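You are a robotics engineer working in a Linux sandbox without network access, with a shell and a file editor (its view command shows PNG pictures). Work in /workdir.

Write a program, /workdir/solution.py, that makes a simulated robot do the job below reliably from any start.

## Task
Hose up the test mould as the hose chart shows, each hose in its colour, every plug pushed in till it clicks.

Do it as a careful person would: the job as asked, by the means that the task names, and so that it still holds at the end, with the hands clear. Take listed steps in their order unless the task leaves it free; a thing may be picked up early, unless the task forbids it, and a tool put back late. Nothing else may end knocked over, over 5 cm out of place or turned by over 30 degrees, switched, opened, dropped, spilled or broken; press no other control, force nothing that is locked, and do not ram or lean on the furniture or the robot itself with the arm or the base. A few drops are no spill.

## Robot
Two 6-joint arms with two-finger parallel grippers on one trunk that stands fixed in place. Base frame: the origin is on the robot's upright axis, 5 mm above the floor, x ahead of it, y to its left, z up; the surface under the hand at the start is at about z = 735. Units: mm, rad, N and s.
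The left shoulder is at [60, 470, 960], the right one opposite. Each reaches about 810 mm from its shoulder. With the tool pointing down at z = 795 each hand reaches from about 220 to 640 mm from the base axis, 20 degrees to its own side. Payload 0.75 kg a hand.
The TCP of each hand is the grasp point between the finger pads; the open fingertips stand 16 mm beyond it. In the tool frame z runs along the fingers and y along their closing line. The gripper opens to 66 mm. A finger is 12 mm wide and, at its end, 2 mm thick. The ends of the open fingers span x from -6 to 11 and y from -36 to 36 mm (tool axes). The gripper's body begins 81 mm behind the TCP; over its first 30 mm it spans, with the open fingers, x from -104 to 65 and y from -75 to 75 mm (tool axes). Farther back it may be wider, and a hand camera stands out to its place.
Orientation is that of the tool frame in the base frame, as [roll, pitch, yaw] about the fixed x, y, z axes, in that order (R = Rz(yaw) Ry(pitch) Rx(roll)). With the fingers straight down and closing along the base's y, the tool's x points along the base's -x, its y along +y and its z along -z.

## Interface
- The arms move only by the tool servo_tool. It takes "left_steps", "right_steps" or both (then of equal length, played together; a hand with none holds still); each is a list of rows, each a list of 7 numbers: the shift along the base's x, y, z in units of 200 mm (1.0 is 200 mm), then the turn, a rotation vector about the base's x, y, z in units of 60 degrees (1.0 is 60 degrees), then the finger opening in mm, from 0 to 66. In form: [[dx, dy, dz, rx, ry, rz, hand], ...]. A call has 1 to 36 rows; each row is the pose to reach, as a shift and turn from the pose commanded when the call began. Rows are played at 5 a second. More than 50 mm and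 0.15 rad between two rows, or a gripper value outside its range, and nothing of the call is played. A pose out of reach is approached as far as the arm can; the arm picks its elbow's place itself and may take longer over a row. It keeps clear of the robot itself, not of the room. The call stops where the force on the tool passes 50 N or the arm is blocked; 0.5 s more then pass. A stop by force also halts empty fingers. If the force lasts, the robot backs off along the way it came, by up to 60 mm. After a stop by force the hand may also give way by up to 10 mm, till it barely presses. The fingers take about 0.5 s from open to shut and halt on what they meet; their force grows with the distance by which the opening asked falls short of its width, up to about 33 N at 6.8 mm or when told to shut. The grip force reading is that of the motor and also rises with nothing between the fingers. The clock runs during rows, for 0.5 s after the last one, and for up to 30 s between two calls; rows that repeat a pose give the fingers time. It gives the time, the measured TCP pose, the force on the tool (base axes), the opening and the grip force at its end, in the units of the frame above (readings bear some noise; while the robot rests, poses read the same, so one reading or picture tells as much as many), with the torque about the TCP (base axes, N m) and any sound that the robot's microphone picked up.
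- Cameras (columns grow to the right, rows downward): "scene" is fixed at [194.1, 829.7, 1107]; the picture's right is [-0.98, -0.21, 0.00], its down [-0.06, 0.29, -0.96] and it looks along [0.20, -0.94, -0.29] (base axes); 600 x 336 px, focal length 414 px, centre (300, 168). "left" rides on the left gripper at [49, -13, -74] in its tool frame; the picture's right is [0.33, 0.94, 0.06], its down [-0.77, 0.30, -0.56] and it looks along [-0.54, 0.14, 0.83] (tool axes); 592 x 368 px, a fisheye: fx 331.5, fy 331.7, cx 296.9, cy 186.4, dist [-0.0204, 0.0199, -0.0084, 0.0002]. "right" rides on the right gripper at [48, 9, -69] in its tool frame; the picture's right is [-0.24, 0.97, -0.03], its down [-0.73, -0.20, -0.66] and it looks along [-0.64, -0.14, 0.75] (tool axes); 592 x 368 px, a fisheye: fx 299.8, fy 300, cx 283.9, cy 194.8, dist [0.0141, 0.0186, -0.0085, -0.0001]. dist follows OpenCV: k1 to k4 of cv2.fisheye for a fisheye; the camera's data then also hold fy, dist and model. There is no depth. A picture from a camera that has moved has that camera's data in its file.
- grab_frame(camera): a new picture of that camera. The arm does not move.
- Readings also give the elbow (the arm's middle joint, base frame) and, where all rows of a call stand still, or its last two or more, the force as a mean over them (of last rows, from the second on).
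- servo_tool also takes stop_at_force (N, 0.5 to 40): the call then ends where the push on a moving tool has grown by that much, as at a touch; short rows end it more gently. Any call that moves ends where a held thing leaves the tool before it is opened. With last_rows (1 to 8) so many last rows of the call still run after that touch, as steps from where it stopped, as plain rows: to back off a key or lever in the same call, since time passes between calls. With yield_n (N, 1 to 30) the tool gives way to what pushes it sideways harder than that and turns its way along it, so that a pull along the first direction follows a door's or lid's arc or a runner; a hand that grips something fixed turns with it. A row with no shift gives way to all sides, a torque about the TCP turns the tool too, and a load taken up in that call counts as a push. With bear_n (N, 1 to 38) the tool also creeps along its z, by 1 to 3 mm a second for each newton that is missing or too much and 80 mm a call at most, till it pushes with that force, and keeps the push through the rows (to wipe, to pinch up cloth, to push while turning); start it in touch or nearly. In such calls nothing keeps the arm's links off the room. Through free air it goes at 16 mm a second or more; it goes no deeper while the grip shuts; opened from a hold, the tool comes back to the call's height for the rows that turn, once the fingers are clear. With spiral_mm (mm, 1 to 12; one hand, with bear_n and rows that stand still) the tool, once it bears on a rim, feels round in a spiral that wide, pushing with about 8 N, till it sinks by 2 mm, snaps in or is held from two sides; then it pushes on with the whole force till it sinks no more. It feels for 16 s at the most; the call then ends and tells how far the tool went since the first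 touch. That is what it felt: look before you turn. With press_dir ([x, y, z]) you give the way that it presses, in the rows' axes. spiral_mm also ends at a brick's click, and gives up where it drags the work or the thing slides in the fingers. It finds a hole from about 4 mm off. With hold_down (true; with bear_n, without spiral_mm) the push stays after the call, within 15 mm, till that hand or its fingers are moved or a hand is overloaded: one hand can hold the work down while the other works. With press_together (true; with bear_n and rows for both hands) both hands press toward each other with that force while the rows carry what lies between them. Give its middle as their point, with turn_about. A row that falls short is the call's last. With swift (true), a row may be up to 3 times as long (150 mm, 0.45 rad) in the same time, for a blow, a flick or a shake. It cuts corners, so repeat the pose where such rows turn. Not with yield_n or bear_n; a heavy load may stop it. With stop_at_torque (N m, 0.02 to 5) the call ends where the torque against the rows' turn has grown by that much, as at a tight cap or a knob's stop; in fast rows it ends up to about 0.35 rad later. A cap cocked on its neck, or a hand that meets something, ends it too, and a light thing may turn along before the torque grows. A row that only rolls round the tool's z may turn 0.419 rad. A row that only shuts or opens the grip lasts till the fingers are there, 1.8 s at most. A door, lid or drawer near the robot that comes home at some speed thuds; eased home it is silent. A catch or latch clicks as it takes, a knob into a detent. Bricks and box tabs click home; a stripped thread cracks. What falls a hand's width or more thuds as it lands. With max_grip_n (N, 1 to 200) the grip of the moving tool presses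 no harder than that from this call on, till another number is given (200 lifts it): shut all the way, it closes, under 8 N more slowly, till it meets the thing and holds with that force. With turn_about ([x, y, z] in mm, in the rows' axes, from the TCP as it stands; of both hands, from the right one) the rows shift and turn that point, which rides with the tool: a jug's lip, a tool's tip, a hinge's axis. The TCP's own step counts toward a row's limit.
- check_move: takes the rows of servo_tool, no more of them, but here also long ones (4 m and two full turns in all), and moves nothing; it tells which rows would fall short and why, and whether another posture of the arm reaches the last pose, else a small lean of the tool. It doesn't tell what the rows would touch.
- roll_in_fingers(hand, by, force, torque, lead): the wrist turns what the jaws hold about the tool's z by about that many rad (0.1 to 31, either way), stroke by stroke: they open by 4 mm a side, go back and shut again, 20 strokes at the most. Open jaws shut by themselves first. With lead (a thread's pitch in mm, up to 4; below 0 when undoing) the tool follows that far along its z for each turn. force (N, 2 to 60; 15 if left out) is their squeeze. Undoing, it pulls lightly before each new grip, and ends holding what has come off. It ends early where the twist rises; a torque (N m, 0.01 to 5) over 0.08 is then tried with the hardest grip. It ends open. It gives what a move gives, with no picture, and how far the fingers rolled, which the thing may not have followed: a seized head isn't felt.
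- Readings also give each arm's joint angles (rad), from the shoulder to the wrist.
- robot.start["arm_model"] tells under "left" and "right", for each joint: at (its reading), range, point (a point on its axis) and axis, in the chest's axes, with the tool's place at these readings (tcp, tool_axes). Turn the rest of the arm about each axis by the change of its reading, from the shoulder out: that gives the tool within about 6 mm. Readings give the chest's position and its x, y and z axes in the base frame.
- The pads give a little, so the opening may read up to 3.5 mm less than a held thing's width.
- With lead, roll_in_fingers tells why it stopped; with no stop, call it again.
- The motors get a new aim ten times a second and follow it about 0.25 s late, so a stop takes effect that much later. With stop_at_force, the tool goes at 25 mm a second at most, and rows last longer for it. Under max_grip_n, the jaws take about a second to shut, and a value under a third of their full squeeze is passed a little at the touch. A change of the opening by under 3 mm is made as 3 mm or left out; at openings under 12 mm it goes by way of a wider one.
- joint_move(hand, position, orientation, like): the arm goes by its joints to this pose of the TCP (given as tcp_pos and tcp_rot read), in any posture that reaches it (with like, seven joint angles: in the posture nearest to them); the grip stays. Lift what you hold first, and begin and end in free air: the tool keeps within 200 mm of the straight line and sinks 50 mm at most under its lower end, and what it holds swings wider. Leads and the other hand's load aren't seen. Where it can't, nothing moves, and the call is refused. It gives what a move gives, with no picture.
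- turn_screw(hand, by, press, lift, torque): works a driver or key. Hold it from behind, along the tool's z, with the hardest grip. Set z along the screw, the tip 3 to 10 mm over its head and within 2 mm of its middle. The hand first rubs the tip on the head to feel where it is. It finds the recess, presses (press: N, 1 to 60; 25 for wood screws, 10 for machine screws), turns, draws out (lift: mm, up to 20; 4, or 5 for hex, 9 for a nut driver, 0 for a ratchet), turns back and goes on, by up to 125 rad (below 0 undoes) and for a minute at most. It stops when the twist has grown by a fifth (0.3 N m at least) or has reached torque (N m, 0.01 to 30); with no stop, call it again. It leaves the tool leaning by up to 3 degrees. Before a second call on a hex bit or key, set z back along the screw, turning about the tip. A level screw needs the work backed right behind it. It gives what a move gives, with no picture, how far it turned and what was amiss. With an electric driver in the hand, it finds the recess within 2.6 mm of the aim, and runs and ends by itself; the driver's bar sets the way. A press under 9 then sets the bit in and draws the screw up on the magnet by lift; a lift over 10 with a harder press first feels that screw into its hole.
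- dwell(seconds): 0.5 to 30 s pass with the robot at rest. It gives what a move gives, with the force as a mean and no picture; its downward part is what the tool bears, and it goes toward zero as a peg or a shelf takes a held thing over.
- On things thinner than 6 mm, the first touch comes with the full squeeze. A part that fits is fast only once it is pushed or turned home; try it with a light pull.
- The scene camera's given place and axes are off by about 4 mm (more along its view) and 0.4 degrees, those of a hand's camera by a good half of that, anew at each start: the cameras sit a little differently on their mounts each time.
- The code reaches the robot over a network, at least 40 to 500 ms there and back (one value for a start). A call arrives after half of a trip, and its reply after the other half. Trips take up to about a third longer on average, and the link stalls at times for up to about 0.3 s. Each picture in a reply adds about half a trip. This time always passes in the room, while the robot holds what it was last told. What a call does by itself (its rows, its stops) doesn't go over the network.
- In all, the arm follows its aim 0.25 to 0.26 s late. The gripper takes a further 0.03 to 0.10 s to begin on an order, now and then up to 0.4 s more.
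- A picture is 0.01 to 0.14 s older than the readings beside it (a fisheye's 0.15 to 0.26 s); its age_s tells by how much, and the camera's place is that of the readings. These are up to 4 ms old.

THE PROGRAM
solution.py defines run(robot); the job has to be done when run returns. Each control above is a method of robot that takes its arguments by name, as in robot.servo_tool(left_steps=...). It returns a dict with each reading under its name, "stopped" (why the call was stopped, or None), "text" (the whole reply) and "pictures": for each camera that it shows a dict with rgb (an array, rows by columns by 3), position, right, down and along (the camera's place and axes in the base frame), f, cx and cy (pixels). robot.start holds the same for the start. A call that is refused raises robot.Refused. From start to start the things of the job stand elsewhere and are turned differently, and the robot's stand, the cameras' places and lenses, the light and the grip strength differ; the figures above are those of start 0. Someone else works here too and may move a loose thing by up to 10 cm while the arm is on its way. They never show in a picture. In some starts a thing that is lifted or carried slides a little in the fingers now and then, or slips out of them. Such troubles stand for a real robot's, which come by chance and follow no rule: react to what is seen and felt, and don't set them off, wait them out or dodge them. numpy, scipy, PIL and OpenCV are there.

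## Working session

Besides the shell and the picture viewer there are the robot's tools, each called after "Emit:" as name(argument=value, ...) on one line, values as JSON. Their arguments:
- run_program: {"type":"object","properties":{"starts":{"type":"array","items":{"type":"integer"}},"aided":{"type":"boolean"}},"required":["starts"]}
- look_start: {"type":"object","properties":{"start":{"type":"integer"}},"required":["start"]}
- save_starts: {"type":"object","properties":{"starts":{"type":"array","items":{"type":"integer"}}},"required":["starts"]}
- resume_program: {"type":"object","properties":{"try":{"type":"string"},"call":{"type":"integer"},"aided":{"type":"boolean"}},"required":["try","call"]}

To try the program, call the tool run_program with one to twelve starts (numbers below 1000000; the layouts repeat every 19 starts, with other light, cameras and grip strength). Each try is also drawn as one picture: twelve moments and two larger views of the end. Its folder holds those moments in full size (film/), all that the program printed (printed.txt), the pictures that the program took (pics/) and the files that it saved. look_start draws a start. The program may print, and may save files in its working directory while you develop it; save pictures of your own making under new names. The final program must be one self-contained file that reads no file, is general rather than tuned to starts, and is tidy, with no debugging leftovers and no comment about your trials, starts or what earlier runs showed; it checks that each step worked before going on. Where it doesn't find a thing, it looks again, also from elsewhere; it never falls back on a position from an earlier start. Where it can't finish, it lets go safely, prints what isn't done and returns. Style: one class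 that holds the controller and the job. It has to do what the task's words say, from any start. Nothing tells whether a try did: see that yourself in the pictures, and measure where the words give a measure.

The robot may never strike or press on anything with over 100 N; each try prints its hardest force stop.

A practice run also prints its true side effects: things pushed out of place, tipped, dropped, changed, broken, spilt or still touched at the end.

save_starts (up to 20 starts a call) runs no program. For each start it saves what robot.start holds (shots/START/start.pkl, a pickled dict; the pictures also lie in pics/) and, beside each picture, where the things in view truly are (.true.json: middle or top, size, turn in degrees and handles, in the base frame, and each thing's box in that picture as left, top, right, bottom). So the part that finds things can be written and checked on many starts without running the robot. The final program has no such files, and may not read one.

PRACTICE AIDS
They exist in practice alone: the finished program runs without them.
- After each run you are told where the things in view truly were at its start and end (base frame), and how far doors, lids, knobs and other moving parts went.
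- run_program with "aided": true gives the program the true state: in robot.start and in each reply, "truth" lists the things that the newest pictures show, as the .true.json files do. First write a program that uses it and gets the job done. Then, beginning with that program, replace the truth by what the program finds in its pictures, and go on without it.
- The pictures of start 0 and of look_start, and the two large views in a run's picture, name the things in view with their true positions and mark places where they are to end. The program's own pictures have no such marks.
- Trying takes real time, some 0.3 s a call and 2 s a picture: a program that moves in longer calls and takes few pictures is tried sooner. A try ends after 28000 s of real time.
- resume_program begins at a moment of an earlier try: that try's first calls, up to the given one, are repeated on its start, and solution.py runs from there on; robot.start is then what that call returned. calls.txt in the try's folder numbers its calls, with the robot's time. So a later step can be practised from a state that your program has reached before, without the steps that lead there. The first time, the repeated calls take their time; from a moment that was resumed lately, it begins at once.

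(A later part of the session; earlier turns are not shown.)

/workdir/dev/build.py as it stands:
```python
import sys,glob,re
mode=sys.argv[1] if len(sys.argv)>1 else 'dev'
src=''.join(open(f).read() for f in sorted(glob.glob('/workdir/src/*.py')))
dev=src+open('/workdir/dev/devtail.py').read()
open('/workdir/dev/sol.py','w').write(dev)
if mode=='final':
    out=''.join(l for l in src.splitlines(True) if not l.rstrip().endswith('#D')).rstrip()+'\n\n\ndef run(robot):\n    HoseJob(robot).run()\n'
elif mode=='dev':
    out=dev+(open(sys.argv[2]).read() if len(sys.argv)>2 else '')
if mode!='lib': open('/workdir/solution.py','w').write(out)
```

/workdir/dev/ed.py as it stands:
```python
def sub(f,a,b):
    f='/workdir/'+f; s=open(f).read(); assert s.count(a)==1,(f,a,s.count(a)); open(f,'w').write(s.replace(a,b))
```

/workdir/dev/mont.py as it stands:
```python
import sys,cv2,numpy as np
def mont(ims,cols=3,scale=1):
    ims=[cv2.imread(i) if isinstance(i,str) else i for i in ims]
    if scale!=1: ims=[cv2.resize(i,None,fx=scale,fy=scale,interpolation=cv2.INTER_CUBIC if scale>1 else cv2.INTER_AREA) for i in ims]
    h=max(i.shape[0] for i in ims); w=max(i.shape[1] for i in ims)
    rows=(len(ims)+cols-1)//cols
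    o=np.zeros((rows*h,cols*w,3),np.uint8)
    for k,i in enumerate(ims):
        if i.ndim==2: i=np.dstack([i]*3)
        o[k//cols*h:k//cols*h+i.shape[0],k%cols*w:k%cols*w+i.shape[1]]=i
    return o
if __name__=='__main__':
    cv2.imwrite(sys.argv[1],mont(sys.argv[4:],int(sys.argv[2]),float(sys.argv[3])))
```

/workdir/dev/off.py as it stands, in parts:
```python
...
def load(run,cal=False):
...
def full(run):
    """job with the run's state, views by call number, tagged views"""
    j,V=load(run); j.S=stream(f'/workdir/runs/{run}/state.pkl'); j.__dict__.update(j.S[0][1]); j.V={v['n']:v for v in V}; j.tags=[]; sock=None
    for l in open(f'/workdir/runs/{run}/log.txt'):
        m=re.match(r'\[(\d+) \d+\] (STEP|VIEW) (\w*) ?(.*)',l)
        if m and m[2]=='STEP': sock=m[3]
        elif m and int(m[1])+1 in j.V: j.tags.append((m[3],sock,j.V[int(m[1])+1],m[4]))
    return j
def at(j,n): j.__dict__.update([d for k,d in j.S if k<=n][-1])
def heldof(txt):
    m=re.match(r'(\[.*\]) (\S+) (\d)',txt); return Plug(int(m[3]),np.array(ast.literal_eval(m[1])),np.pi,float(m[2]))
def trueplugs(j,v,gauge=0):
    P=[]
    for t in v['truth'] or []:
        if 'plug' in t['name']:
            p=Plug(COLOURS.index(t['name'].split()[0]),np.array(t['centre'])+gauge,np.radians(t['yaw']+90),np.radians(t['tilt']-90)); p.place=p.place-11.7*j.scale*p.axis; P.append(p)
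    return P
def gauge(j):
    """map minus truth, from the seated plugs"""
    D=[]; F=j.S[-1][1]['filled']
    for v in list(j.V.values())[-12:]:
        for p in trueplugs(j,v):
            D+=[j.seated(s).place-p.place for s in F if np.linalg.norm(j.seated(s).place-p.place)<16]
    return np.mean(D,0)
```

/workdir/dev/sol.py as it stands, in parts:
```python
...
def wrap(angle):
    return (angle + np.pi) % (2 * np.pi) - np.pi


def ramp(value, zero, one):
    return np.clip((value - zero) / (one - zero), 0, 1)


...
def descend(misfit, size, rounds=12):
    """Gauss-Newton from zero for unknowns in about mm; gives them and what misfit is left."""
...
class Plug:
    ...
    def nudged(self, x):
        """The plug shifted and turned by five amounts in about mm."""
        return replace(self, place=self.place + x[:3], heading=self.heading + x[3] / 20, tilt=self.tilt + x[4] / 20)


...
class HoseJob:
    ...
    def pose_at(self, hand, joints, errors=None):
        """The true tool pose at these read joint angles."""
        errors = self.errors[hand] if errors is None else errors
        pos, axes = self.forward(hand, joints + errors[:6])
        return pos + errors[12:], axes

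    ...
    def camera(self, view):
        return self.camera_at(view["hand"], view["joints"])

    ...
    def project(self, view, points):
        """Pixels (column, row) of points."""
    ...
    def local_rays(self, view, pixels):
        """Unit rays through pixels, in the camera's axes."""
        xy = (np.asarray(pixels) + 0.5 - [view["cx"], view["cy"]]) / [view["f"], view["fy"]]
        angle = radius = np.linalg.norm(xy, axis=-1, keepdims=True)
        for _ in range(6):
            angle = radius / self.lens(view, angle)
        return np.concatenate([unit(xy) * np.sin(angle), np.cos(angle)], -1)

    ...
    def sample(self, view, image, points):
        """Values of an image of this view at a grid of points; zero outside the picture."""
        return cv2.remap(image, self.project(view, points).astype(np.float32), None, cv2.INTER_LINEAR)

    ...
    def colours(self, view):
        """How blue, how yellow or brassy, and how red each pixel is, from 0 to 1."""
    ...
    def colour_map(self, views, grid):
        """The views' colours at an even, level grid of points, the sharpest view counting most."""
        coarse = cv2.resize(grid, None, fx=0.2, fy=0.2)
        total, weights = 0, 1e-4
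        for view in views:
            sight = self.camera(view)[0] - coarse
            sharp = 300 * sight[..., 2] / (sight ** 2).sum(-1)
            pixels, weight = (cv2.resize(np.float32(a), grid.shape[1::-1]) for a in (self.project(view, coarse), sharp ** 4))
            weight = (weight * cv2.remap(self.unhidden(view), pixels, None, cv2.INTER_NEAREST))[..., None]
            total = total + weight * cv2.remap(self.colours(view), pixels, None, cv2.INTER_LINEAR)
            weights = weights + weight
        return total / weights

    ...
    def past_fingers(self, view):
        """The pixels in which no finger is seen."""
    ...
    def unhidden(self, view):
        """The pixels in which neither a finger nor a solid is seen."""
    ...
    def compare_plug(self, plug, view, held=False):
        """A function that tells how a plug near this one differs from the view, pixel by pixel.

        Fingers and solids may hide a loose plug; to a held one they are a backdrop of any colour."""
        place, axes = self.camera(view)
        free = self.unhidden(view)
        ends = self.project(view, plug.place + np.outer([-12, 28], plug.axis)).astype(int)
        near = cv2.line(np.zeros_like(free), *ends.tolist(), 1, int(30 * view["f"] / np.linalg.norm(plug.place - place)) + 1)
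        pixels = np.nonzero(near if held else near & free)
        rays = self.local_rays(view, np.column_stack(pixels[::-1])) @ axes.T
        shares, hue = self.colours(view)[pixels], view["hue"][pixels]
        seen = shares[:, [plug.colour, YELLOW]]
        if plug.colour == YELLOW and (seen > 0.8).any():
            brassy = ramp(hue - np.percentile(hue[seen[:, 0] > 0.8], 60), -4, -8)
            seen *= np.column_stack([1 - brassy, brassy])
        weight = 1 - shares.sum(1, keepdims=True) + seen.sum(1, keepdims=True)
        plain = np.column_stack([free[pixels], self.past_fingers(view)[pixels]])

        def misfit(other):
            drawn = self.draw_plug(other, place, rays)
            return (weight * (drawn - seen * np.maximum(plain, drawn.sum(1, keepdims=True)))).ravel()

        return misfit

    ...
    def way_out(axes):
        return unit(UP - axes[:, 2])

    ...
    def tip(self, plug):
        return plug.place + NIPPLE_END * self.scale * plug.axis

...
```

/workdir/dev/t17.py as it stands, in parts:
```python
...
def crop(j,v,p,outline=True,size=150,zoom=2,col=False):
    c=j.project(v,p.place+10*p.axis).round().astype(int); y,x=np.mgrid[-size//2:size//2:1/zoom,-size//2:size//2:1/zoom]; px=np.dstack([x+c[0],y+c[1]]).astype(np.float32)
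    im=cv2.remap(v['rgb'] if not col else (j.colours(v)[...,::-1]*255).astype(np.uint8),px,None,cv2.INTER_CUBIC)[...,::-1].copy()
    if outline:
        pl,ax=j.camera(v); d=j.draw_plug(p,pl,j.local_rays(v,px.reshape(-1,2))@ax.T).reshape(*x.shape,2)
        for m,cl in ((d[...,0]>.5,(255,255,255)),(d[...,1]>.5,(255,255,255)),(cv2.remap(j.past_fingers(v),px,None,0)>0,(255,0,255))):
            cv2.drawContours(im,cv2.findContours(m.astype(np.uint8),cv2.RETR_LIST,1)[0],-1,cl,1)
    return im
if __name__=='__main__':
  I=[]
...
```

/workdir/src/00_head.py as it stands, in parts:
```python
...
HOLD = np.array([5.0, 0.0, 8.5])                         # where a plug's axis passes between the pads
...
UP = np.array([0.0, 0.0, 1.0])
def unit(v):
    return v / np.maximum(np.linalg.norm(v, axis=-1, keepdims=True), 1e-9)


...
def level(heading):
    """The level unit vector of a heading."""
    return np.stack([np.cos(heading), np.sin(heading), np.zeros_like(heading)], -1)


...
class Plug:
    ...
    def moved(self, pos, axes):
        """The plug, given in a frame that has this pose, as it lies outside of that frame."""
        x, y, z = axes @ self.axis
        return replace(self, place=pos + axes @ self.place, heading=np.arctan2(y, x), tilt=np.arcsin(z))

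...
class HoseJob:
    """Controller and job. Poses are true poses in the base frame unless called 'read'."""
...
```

View /workdir/w/a.png

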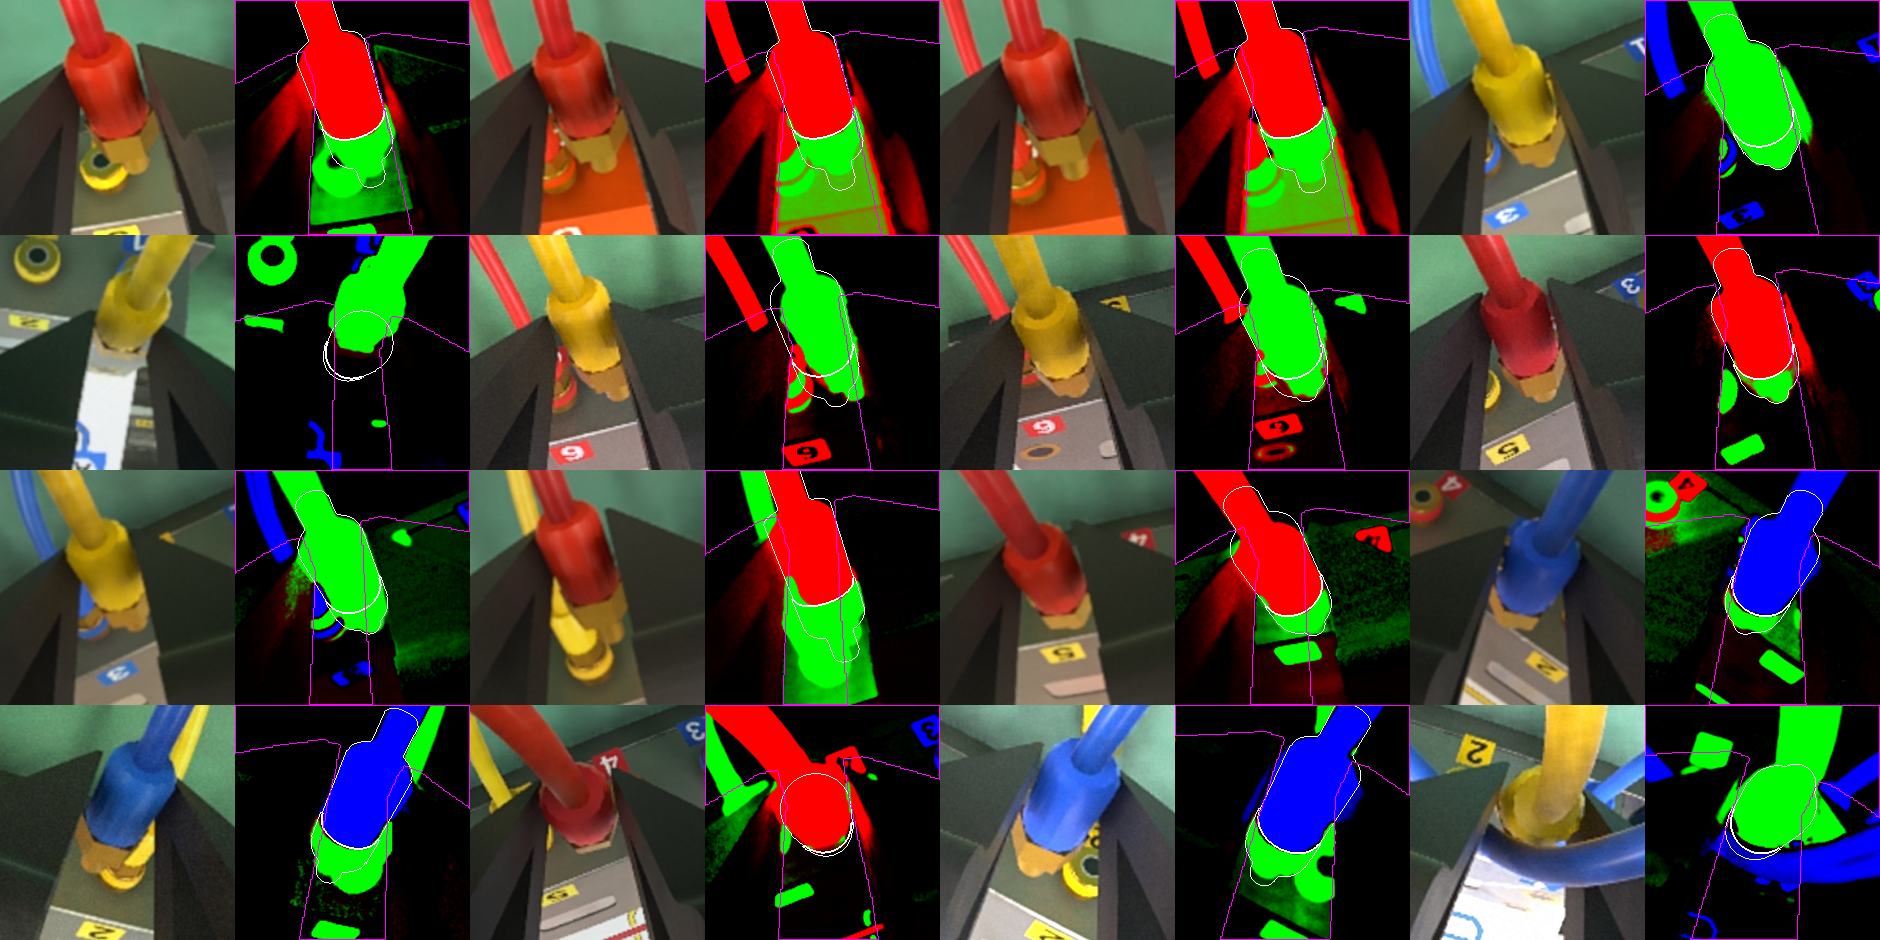

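```bash
cd /workdir && cat > dev/t25.py <<'EOF'
"""collect small samples of in-hand and hover views with truth -> w/samples.pkl"""
from off import *
S=[]
for run in sys.argv[1:]:
    j=full(run); g=gauge(j); seen=set(); last=None
    for tag,s,v,txt in j.tags:
        if tag=='hover': last=v['n']
        if tag in('hover','grip','way','bore'):
            at(j,v['n']); pos,ax=j.pose_at(v['hand'],v['joints']); P=trueplugs(j,v,g)
            if not P: continue
            c=pos+ax@HOLD-(tag=='hover')*60*j.way_out(ax); p=min(P,key=lambda p:np.linalg.norm(p.place-c))
            if np.linalg.norm(p.place-c)>25: continue
            q=p.moved(-pos@ax,ax.T); key=(last,tag,round(np.degrees(q.tilt)/6))
            if tag in('grip','way'): h=heldof(txt)
            if tag=='grip': h0=h
            if key in seen: continue
            seen.add(key)
            st={k:x for k,x in j.__dict__.items() if k in('chain','mount','seat','errors','free','ground','sockets','heading','filled','table','scale')}
            S.append(dict(run=run,tag=tag,s=s,v={k:x for k,x in v.items() if k!='truth'},true=p,held=None if tag=='hover' else h0,st=st,step=last))
pickle.dump(S,open('w/samples.pkl','wb')); print(Counter(s['tag'] for s in S))
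EOF
python3 dev/t25.py 008_start{0,5,14,16} 014_start{0,5,8,13,14}
cat > dev/t26.py <<'EOF'
from off import *
from t17 import crop
S=pickle.load(open('w/samples.pkl','rb')); j=HoseJob.__new__(HoseJob); I=[]
for s in [s for s in S if s['tag']=='way'][3::17][:8]:
    j.__dict__.update(s['st']); I.append(crop(j,s['v'],s['true'],outline=False,size=130,zoom=3.6))
for s in [s for s in S if s['tag']=='hover'][5::27][:4]:
    j.__dict__.update(s['st']); I.append(crop(j,s['v'],s['true'],outline=False,size=130,zoom=3.6))
cv2.imwrite('w/a.png',mont(I,4))
EOF
python3 dev/t26.py
```

```text
Counter({'bore': 139, 'way': 138, 'hover': 113, 'grip': 108})
```

View /workdir/w/a.png

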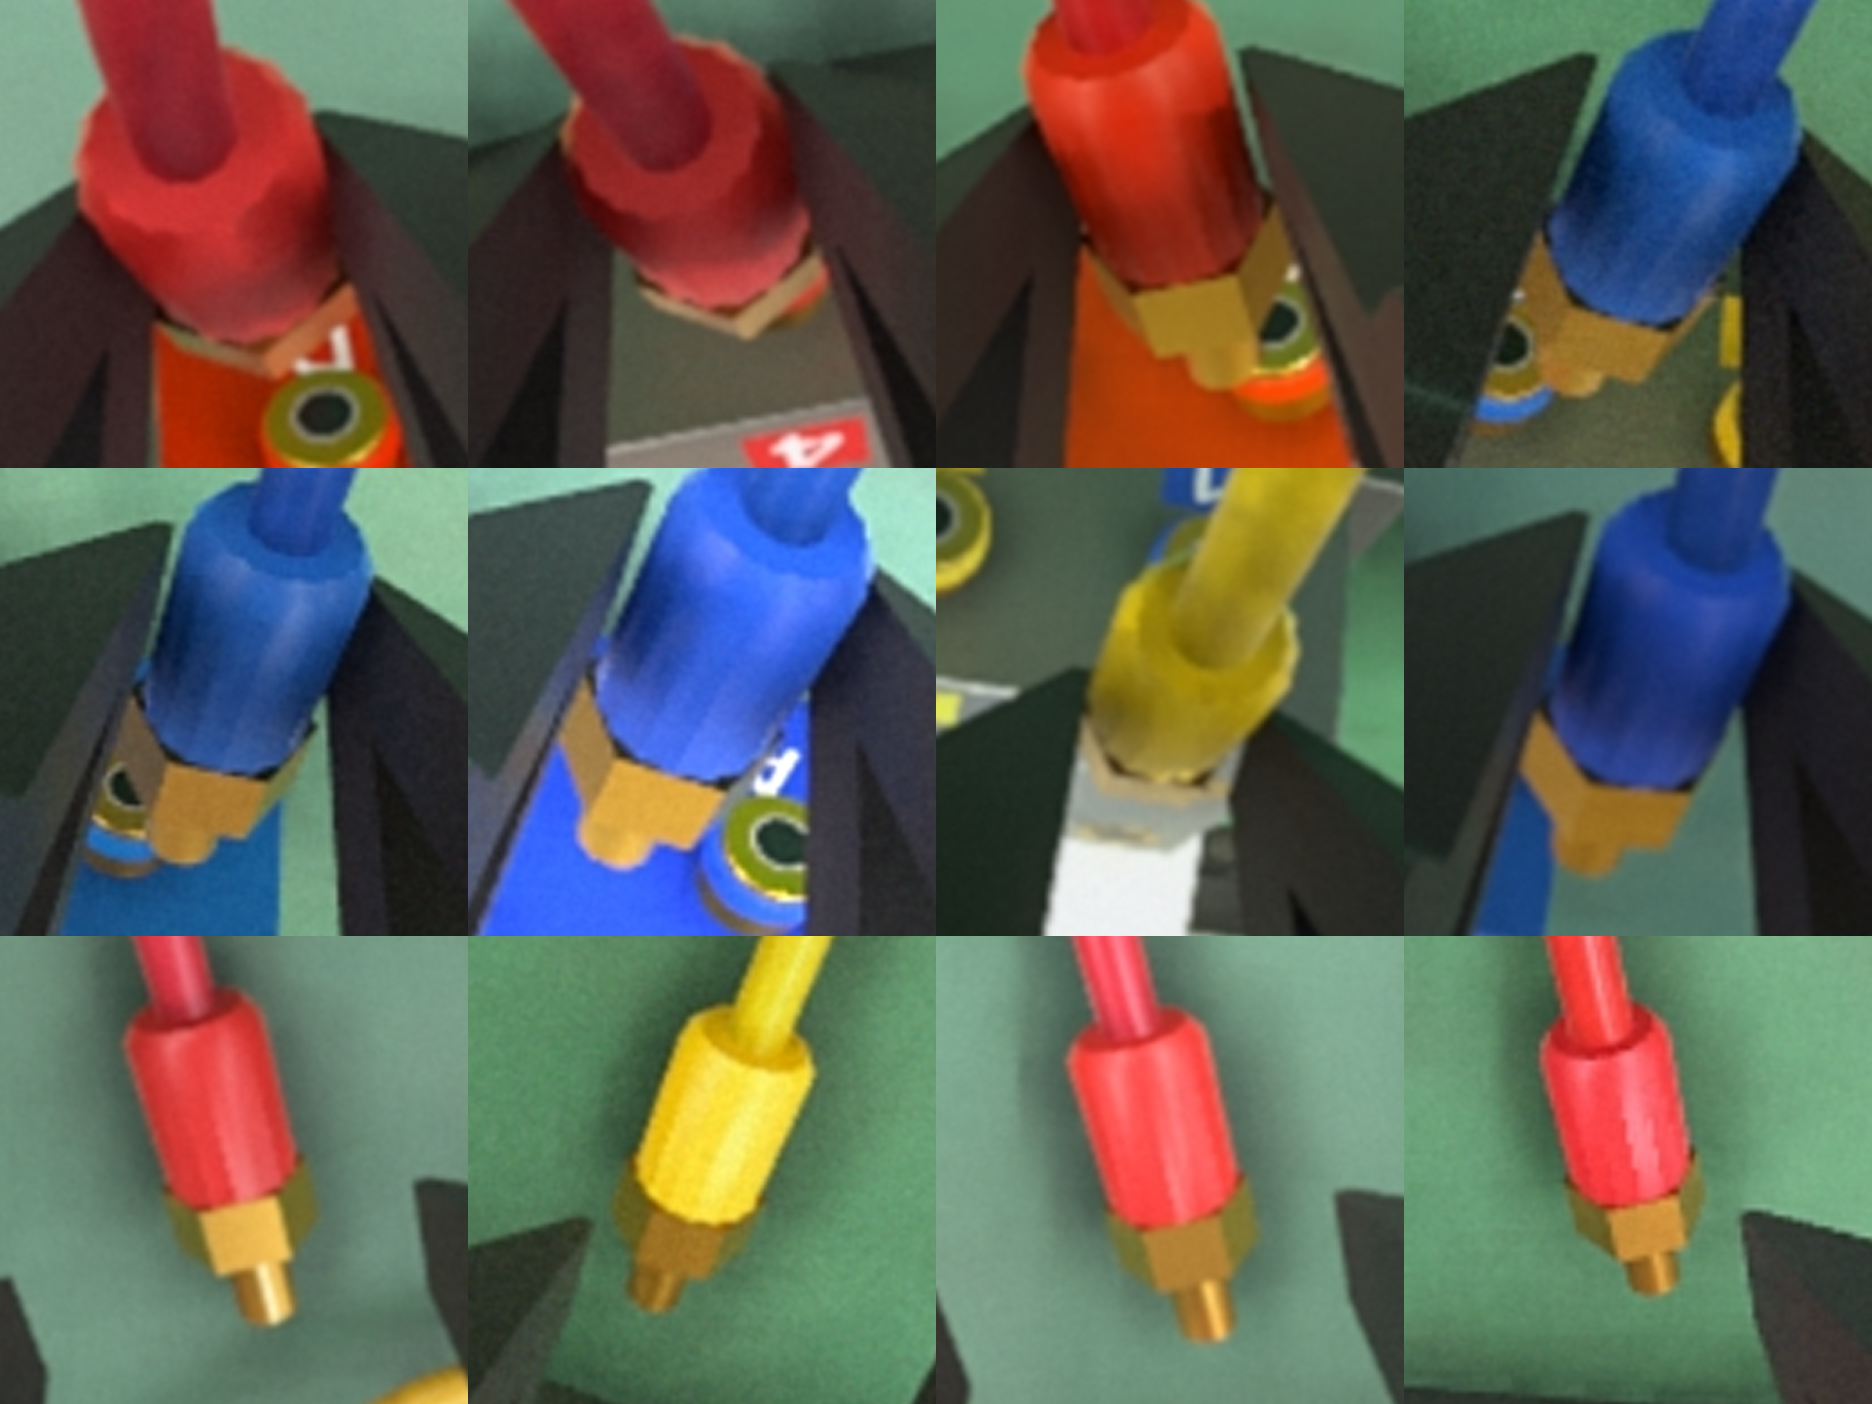

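```bash
cd /workdir && cat > dev/t27.py <<'EOF'
from off import *
import sol
from t17 import crop
S=pickle.load(open('w/samples.pkl','rb')); j=HoseJob.__new__(HoseJob); j.note=lambda *a:None
D0=np.array([3.7,10.7,8.1,21.0,9.4,34.0,3.7])
def draw(j,plug,place,rays,edge,D):
    parts=[(-22,-10,D[0],0,0),(-D[1],D[1],D[2],0,0),(D[1],D[3],D[4],1,1),(D[3],D[5],D[6],1,0)]
    axis, sight = plug.axis, plug.place - place
    slant = rays @ axis
    flat = np.sqrt(1 - slant ** 2)
    off = np.abs(rays @ np.cross(axis, sight)) / flat / j.scale
    along = ((rays @ sight - slant * (sight @ axis)) * slant / flat ** 2 - sight @ axis) / j.scale
    edge = np.linalg.norm(sight) * edge
    drawn = np.zeros((len(rays), 2))
    for back, front, radius, brass,hexa in sorted(parts, key=lambda part: -abs(part[0] + part[1] + 2 * sight @ axis)):
        deep=np.clip(1.73*(radius-off),0,.87*radius) if hexa else np.sqrt(np.maximum(radius ** 2 - off ** 2, 0))
        cover = ramp(np.minimum(radius - off, flat * np.minimum(along - back, front - along) + np.abs(slant)*deep), *edge)
        drawn += cover[:, None] * (np.eye(2)[brass] - drawn)
    return drawn
E2=np.array([-.0045,.0045])
def edges(j,plug,view,held,D=D0,er=5,sg=3):
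    place,axes=j.camera(view); ends=j.project(view,plug.place+np.outer([-9,28],plug.axis)).astype(int)
    near=cv2.line(np.zeros(view['rgb'].shape[:2],np.uint8),*ends.tolist(),1,int(28*view['f']/np.linalg.norm(plug.place-place))+1)
    if not held: near&=j.unhidden(view)
    px=np.nonzero(near); rays=j.local_rays(view,np.column_stack(px[::-1]))@axes.T
    d=draw(j,plug,place,rays,E2,D); cls=np.zeros(near.shape+(3,),np.float32); cls[px]=np.column_stack([d,1-d.sum(1)])>.5
    core=cv2.erode(cls,np.ones((er,er))); rgb=view['rgb'].astype(np.float32)
    w=cv2.GaussianBlur(core,(0,0),sg)[px]
    means=np.stack([cv2.GaussianBlur(rgb*core[...,k,None],(0,0),sg)[px]/(w[:,k,None]+1e-9) for k in range(3)],1)
    band=((cv2.dilate(cls,np.ones((7,7)))[px]).sum(1)>1)&((w>1e-3)>=cv2.dilate(cls,np.ones((7,7)))[px]).all(1)
    means,rays,seen=means[band],rays[band],rgb[px][band]; pres=cv2.dilate(cls,np.ones((7,7)))[px][band]
    means=np.where(pres[...,None]>0,means,seen[:,None]); c=np.linalg.norm(means-np.roll(means,1,1),axis=2).max(1)+30
    def mis(o,D=D):
        d=draw(j,o,place,rays,E2,D); d=np.column_stack([d,1-d.sum(1)])
        return (((d[...,None]*means).sum(1)-seen)/c[:,None]).ravel()
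    return mis
def stage1(j,view,held):
    pose=j.pose_at(view['hand'],view['joints']); check=j.compare_plug(held.moved(*pose),view,True)
    x,m=descend(lambda x:np.r_[check(held.nudged(x).moved(*pose)),x*[.5,3,.5,3,.5]],5,20)
    return x,np.mean(m**2)
def stage2(j,view,held,x0,D=D0,n=4):
    pose=j.pose_at(view['hand'],view['joints'])
    for it in range(n):
        check=edges(j,held.nudged(x0).moved(*pose),view,True,D)
        x,m=descend(lambda x:np.r_[check(held.nudged(x0+x).moved(*pose)),(x0+x)*[.3,1,.3,1,.3]],5,3); x0=x0+x
    return x0,np.mean(m**2),check,pose
def err(j,s,a):
    v=s['v']; pos,ax=j.pose_at(v['hand'],v['joints']); q=s['true'].moved(-pos@ax,ax.T); B=np.array([q.axis,[0,1,0],np.cross(q.axis,[0,1,0])])
    return np.r_[B@(j.tip(a)-j.tip(q)),np.degrees([wrap(a.heading-q.heading),a.tilt-q.tilt])]
if __name__=='__main__':
    R=[];DD=[];I=[]
    for s in [s for s in S if s['tag']==sys.argv[1]]:
        j.__dict__.update(s['st']); v=s['v']; h=s['held']; e0=err(j,s,h)
        if abs(e0[3])>8 or abs(e0[4])>20: continue
        x1,m1=stage1(j,v,h); x2,m2,check,pose=stage2(j,v,h,x1)
        y,_=descend(lambda y:np.r_[check(h.nudged(x2+y[:5]).moved(*pose),D0+y[5:]),y[:5]*1,y[5:]*.5],12,3); DD.append(D0+y[5:])
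        R.append(np.r_[h.colour,e0,err(j,s,h.nudged(x1)),err(j,s,h.nudged(x2)),m1,m2])
        j.draw_plug=lambda p,pl,r:draw(j,p,pl,r,E2,D0); I.append(crop(j,v,h.nudged(x2).moved(*pose),size=150,zoom=1.6)); del j.draw_plug
        for k in('colours','hue','unhidden'): v.pop(k,None)
    R=np.array(R); np.set_printoptions(precision=1)
    for c in range(3):
        r=R[R[:,0]==c,1:16]; print(c,len(r),'med',np.median(r,0),'\n   sd',1.48*np.median(abs(r-np.median(r,0)),0),'\n   90',np.percentile(abs(r),90,0))
    np.set_printoptions(precision=2); print(np.median(DD,0),np.std(DD,0))
    o=np.argsort(-abs(R[:,13]))[:16]; print(R[o][:,[3,8,13,15,17]].T); cv2.imwrite('w/a.png',mont([I[k] for k in o],8))
EOF
python3 - <<'EOF'
import sys; sys.path.insert(0,'dev')
from ed import sub
sub('src/60_plugs.py','''        plain = np.column_stack([free[pixels], self.past_fingers(view)[pixels]])
''','''        plain = free[pixels][:, None]
''')
EOF
python3 dev/build.py lib; time python3 dev/t27.py grip; python3 dev/t27.py way
```

```text
0 40 med [ 1.6  0.2 -0.5  0.   0.   1.5  0.3 -0.5  0.3 -0.9  1.7  0.4 -1.1  0.3 -0. ] 
   sd [1.7 1.5 1.8 0.8 0.  1.6 1.2 1.7 0.7 0.8 1.2 1.3 1.4 0.7 0.3] 
   90 [3.9 2.5 2.2 1.2 0.1 3.4 2.1 2.6 1.1 2.  3.4 1.7 2.6 1.  0.7]
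1 22 med [-2.6 -0.5  0.4  0.4  0.  -2.1 -0.1  1.6  0.9 -0.2  0.2 -0.3 -0.5  0.5 -0.1] 
   sd [1.9 1.4 1.8 1.4 0.2 2.5 1.7 2.4 1.2 2.2 1.7 1.1 1.2 0.8 1. ] 
   90 [4.8 2.2 7.6 4.9 3.4 5.1 2.1 3.6 3.7 5.1 3.6 1.6 2.6 3.  3.3]
2 45 med [-0.7  0.   0.6  0.2 -0.  -1.5  0.   0.3  0.4 -0.2 -1.1  0.1 -0.   0.5  1.1] 
   sd [1.7 1.  0.9 0.8 0.1 2.1 1.1 1.1 0.6 1.  1.2 1.1 0.7 0.6 0.7] 
   90 [3.4 1.5 2.2 1.3 2.  3.9 1.4 2.  1.3 3.4 3.1 1.3 1.5 1.2 2.2]
[ 3.67 10.69  8.06 20.74  9.18 33.34  3.71] [0.17 0.28 0.14 0.72 0.21 0.75 0.18]
[[ 8.04 12.7  -2.95 -2.21 -2.12 -1.8   4.01 -0.16 -1.19 -1.94 -1.41 -1.85 -0.15 -1.65 -2.01 -1.14]
 [ 5.04  7.43 -3.88 -3.76 -2.87 -2.31  4.5   3.5  -3.29 -2.5  -2.45 -2.6  -0.26 -1.54 -2.29 -1.19]
 [ 6.78  4.08 -3.71 -3.33 -3.14 -2.77  2.76  2.68 -2.63 -2.61 -2.58 -2.29 -2.23 -2.15 -2.04 -2.02]
 [-7.6  -3.3  -0.18 -0.02 -0.27  0.02 -0.39 -4.23 -0.64  0.04  0.06 -0.17 -0.94  0.39  3.04 -0.6 ]
 [ 0.03  0.03  0.01  0.01  0.02  0.02  0.01  0.02  0.02  0.01  0.01  0.02  0.02  0.01  0.02  0.01]]
0 45 med [ 1.9  0.2  0.2  0.2  0.   2.6  0.6 -0.8  0.6 -1.2  2.2  0.3 -0.5  0.5 -0.5] 
   sd [1.9 1.3 1.4 0.9 0.5 1.2 1.1 1.5 0.9 1.6 1.5 0.9 1.2 0.5 0.7] 
   90 [4.1 2.8 2.3 1.4 1.7 5.  2.1 2.9 1.5 3.5 4.1 1.6 1.9 1.1 1.5]
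1 25 med [-2.5 -0.4  1.   0.8 -0.  -0.8  0.2  1.5  0.7 -2.2  0.2  0.3  0.2  0.7 -0.6] 
   sd [2.3 1.7 2.4 1.7 1.6 2.1 2.  2.  2.  2.9 3.4 1.1 0.8 1.5 1.2] 
   90 [4.4 2.4 7.7 4.1 9.3 9.  2.5 3.1 5.2 6.8 4.8 2.8 3.  5.3 6.2]
2 55 med [-0.4  0.   0.6  0.5  0.  -0.7 -0.  -0.1  0.8 -0.9 -1.1  0.1  0.2  0.8  0.6] 
   sd [2.  0.8 1.  0.7 0.5 1.9 0.8 1.7 1.  3.5 1.7 0.7 1.  0.7 1. ] 
   90 [2.9 1.3 5.1 1.8 8.8 3.3 1.5 3.3 2.2 5.3 3.3 1.3 1.5 1.7 2.1]
[ 3.6  10.59  8.14 20.78  9.17 33.01  3.75] [0.17 0.38 0.18 0.75 0.27 0.74 0.22]
[[ 13.47   7.08   3.75  10.09   1.45   0.87   7.75   0.52  -0.66  -3.04  -1.52  -1.28  -0.45  -0.98  -1.23   0.63]
 [ 10.24   1.55   5.44   5.48   3.27   4.66   0.57   2.87  -4.13  -1.53  -2.44  -2.16  -2.93  -2.83  -1.74  -1.21]
 [  9.38   4.92   4.72   3.95   3.09   3.04   2.91   2.79  -2.46  -2.27  -2.23  -1.96  -1.9   -1.9   -1.89  -1.83]
 [-12.21   0.06  -4.37  -9.96  -6.     0.19  -1.31  -6.26  -0.06   0.52  -0.06   0.33   0.3    0.36  -1.01  -0.78]
 [  0.02   0.03   0.03   0.02   0.03   0.02   0.03   0.02   0.03   0.02   0.02   0.01   0.02   0.03   0.02   0.02]]
real	0m36.076s
user	0m33.439s
sys	0m2.271s
```

View /workdir/w/a.png

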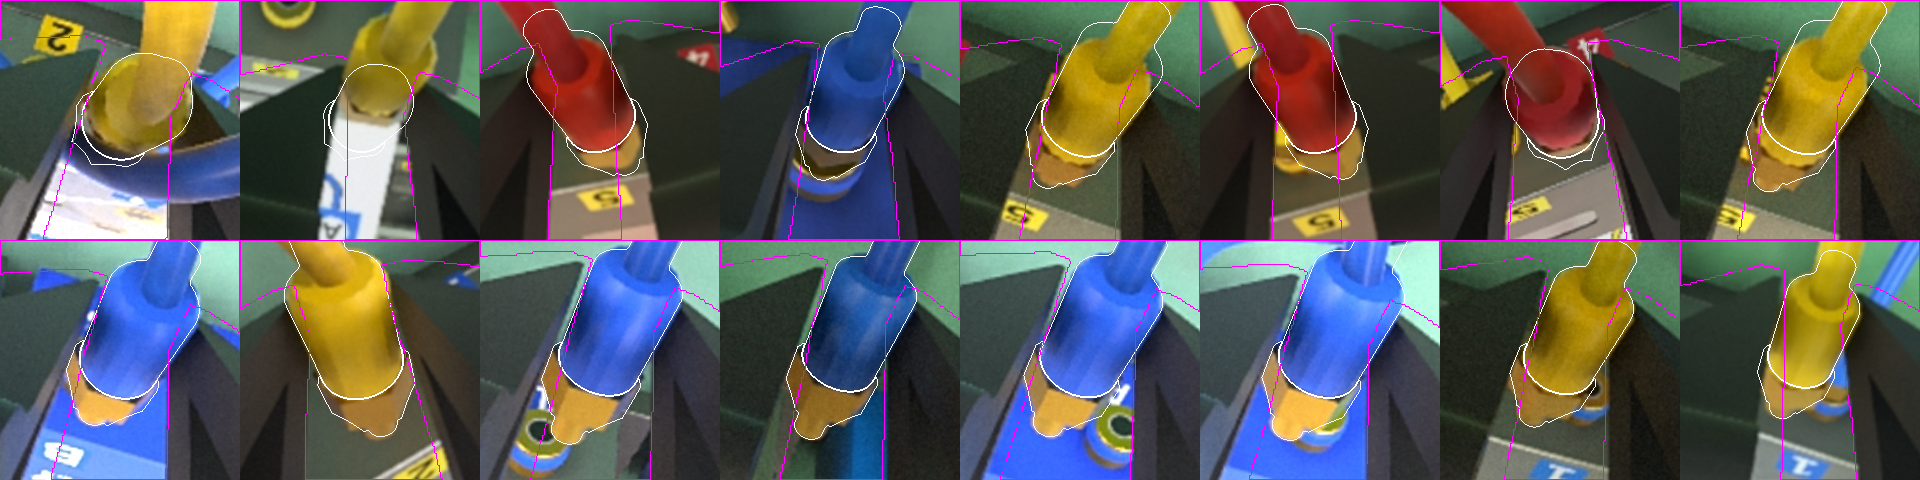

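```bash
cd /workdir && cat > dev/t28.py <<'EOF'
from t27 import *
I=[]
for s in [s for s in S if s['tag']=='way' and s['held'].colour==1][:24]:
    j.__dict__.update(s['st']); v=s['v']; h=s['held']; x1,m1=stage1(j,v,h); pose=j.pose_at(v['hand'],v['joints']); p=h.nudged(x1).moved(*pose)
    c=j.colours(v).copy(); c0=j.project(v,p.place).astype(int); m=np.zeros(c.shape[:2],bool); m[max(c0[1]-60,0):c0[1]+60,c0[0]-50:c0[0]+50]=1
    b=ramp(v['hue']-np.percentile(v['hue'][m&(c[...,1]>.8)],60),-4,-8); v['colours']=np.dstack([.4*(1-j.unhidden(v)),c[...,1]*(1-b),c[...,1]*b]).astype(np.float32)
    I.append(crop(j,v,p,size=170,zoom=1.3,col=True))
cv2.imwrite('w/a.png',mont(I,8))
EOF
python3 dev/t28.py
```

```text
(no output)
```

View /workdir/w/a.png

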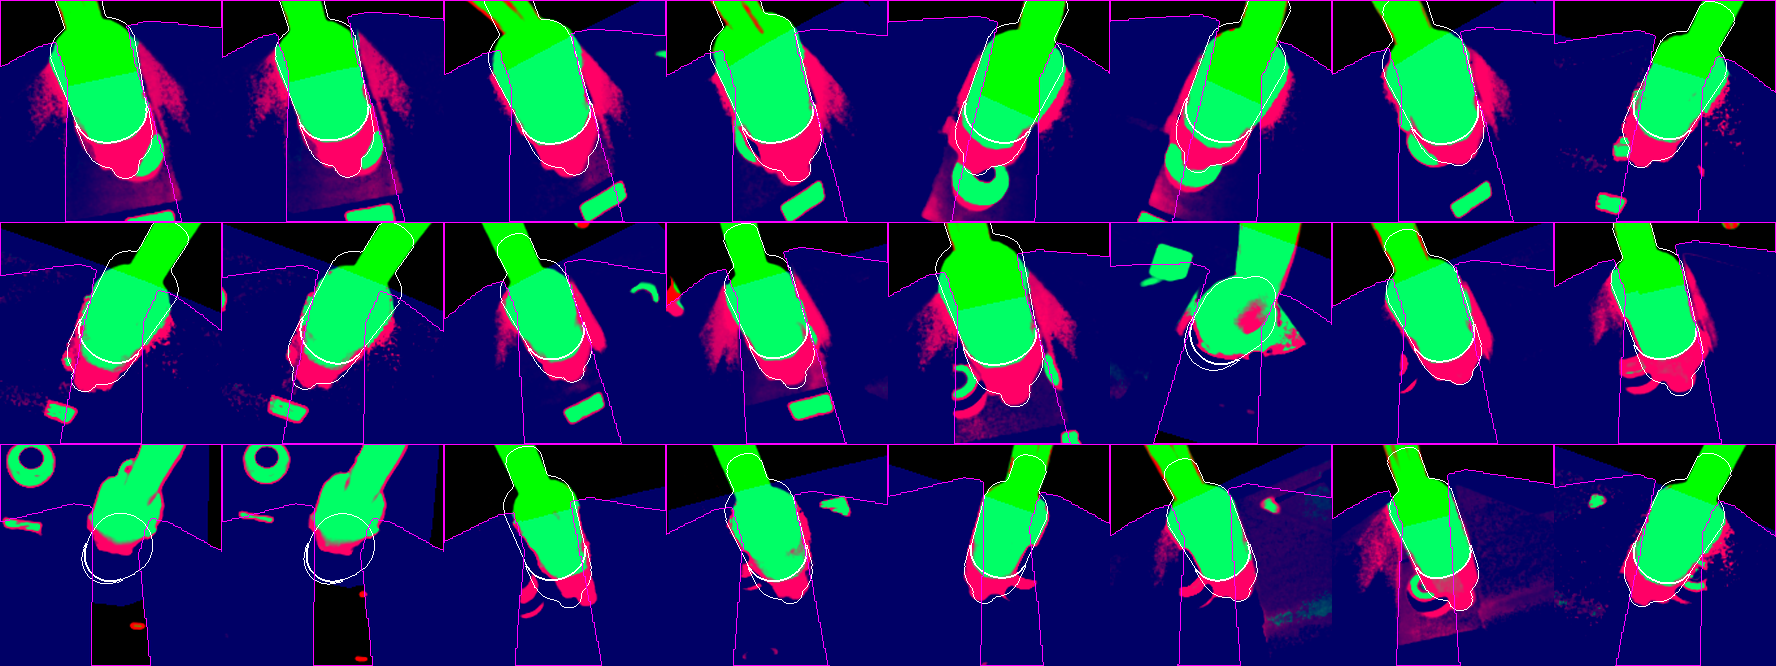

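```bash
cd /workdir && cat > dev/t29.py <<'EOF'
from t27 import *
def outline(D=(3.65,10.7,8.1,20.8,9.2,33.3,3.7)):
    P=[]
    def side(a,b,r,n,k):
        for x in np.linspace(a,b,n):
            for s in(-1,1): P.append([x,s*r,0,0,s,0,k])
    def arc(x,r,angles,k,way):
        for t in np.radians(angles): P.append([x,r*np.sin(t),r*np.cos(t),way*.7*abs(np.cos(t)),np.sin(t),.7*np.cos(t),k])
    side(-26,-20,D[0],3,0); side(-9,8,D[2],7,0); side(13,19,D[4],2,1)
    arc(-D[1],D[2],[*range(95,146,10),*range(215,266,10)],0,-1); arc(D[1],D[2],range(-65,66,10),2,1); arc(D[5],D[6],range(-60,61,24),1,1)
    for y in np.linspace(-7.5,7.5,8):
        if abs(y)>3: P.append([D[3],y,min(.87*D[4],1.73*(D[4]-abs(y))),.5,.7*np.sign(y)*(abs(y)>4.6),.5,1])
    return np.array(P)
O=outline()
def score(j,view,img,place,axis,gap,O=O):
    cam=j.camera(view)[0]; e=unit(np.cross(cam-place,axis)); B=np.stack([axis,e,np.cross(axis,e)],1)
    a,b=(j.sample(view,img,place[:,None]+(j.scale*O[:,:3]+g*O[:,3:6])@B) for g in(-gap,gap))
    c=np.linalg.norm(a[...,:3]-b[...,:3],axis=-1)
    own=np.where(O[:,6]==1,.5+.5*a[...,4],a[...,3])
    return (own*np.tanh(c/K)).mean(1)
K=5.
def search(j,view,plug,pose,spread,prior=.002,N=1200,O=O):
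    rgb=np.sqrt(cv2.GaussianBlur(view['rgb'].astype(np.float32),(0,0),.8)); img=np.dstack([rgb,j.colours(view)[...,[plug.colour,1]]]).astype(np.float32)
    rng=np.random.default_rng(0); X=rng.normal(size=(4*N,5))*spread
    for gap in np.geomspace(1.5,.35,9):
        axis=level(plug.heading+X[:,3]/20)*np.cos(plug.tilt+X[:,4:]/20)+UP*np.sin(plug.tilt+X[:,4:]/20)
        sc=score(j,view,img,pose[0]+(plug.place+X[:,:3])@pose[1].T,axis@pose[1].T,gap,O)-prior*((X/spread)**2).sum(1)
        best=X[np.argsort(-sc)[:40]]
        X=best[rng.integers(40,size=N)]+.6*(best[rng.integers(40,size=N)]-best[rng.integers(40,size=N)])+.1*gap*rng.normal(size=(N,5))
    return best.mean(0),sc.max()
if __name__=='__main__':
    R=[];I=[]; rng=np.random.default_rng(1); t0=time.time()
    for s in [s for s in S if s['tag']==sys.argv[1]]:
        j.__dict__.update(s['st']); v=s['v']; h=s['held']; e0=err(j,s,h)
        if abs(e0[3])>8 or abs(e0[4])>20: continue
        h=h.nudged(rng.normal(size=5)*[3,0,3,0,2]*float(sys.argv[2]))
        pose=j.pose_at(v['hand'],v['joints']); x1,m1=search(j,v,h,pose,np.array([4,1,4,.7,3])); x2,m2,check,pose=stage2(j,v,h,x1,n=2)
        R.append(np.r_[h.colour,e0,err(j,s,h.nudged(x1)),err(j,s,h.nudged(x2)),m1,m2])
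        j.draw_plug=lambda p,pl,r:draw(j,p,pl,r,E2,D0); I.append(crop(j,v,h.nudged(x1).moved(*pose),size=150,zoom=1.6)); del j.draw_plug
        for k in('colours','hue','unhidden'): v.pop(k,None)
    R=np.array(R); np.set_printoptions(precision=1); print((time.time()-t0)/len(R))
    for c in range(3):
        r=R[R[:,0]==c,6:16]; print(c,len(r),'med',np.median(r,0),'sd',1.48*np.median(abs(r-np.median(r,0)),0),'\n   90',np.percentile(abs(r),90,0))
    np.set_printoptions(precision=2); print(np.percentile(R[:,16],[5,25,50,75]))
    o=np.argsort(-abs(R[:,8]))[:16]; print(R[o][:,[8,10,16]].T); cv2.imwrite('w/a.png',mont([I[k] for k in o],8))
EOF
python3 dev/t29.py way 1
```

```text
0.2935016269683838
0 45 med [ 2.   0.5 -0.7  0.2  0.1  2.2  0.4 -0.6  0.4 -0.1] sd [1.3 0.9 1.1 0.8 1.3 1.5 1.  1.1 0.5 0.7] 
   90 [3.9 1.7 2.  1.2 1.4 4.1 1.6 1.9 1.  1.1]
1 25 med [ 1.7 -0.  -0.4  0.2 -0.7  1.4  0.1 -0.3  0.6 -0.5] sd [1.4 0.7 0.8 0.9 1.1 1.4 0.9 0.5 0.7 0.6] 
   90 [2.9 1.3 1.8 2.8 2.3 3.6 1.5 1.8 2.4 1.6]
2 55 med [ 0.4 -0.1 -0.   0.7 -0.5 -0.7  0.1  0.1  0.8  0.7] sd [1.5 0.6 1.1 0.7 1.1 1.7 0.7 0.8 0.7 0.8] 
   90 [2.3 1.3 1.7 1.8 1.6 2.9 1.2 1.5 1.6 1.9]
[0.38 0.44 0.47 0.5 ]
[[  3.34   3.24  -2.63   2.56  -2.49  -2.32  -2.29  -2.18  -2.02  -1.99   1.96  -1.92   1.91  -1.74  -1.73  -1.71]
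 [ -9.75 -12.35   1.28  -3.82   2.26   0.73   0.67   0.14   0.87   0.47  -1.49   0.13  -0.14   1.33   1.73   0.61]
 [  0.31   0.49   0.51   0.36   0.48   0.47   0.45   0.37   0.57   0.39   0.38   0.49   0.43   0.44   0.46   0.41]]
```

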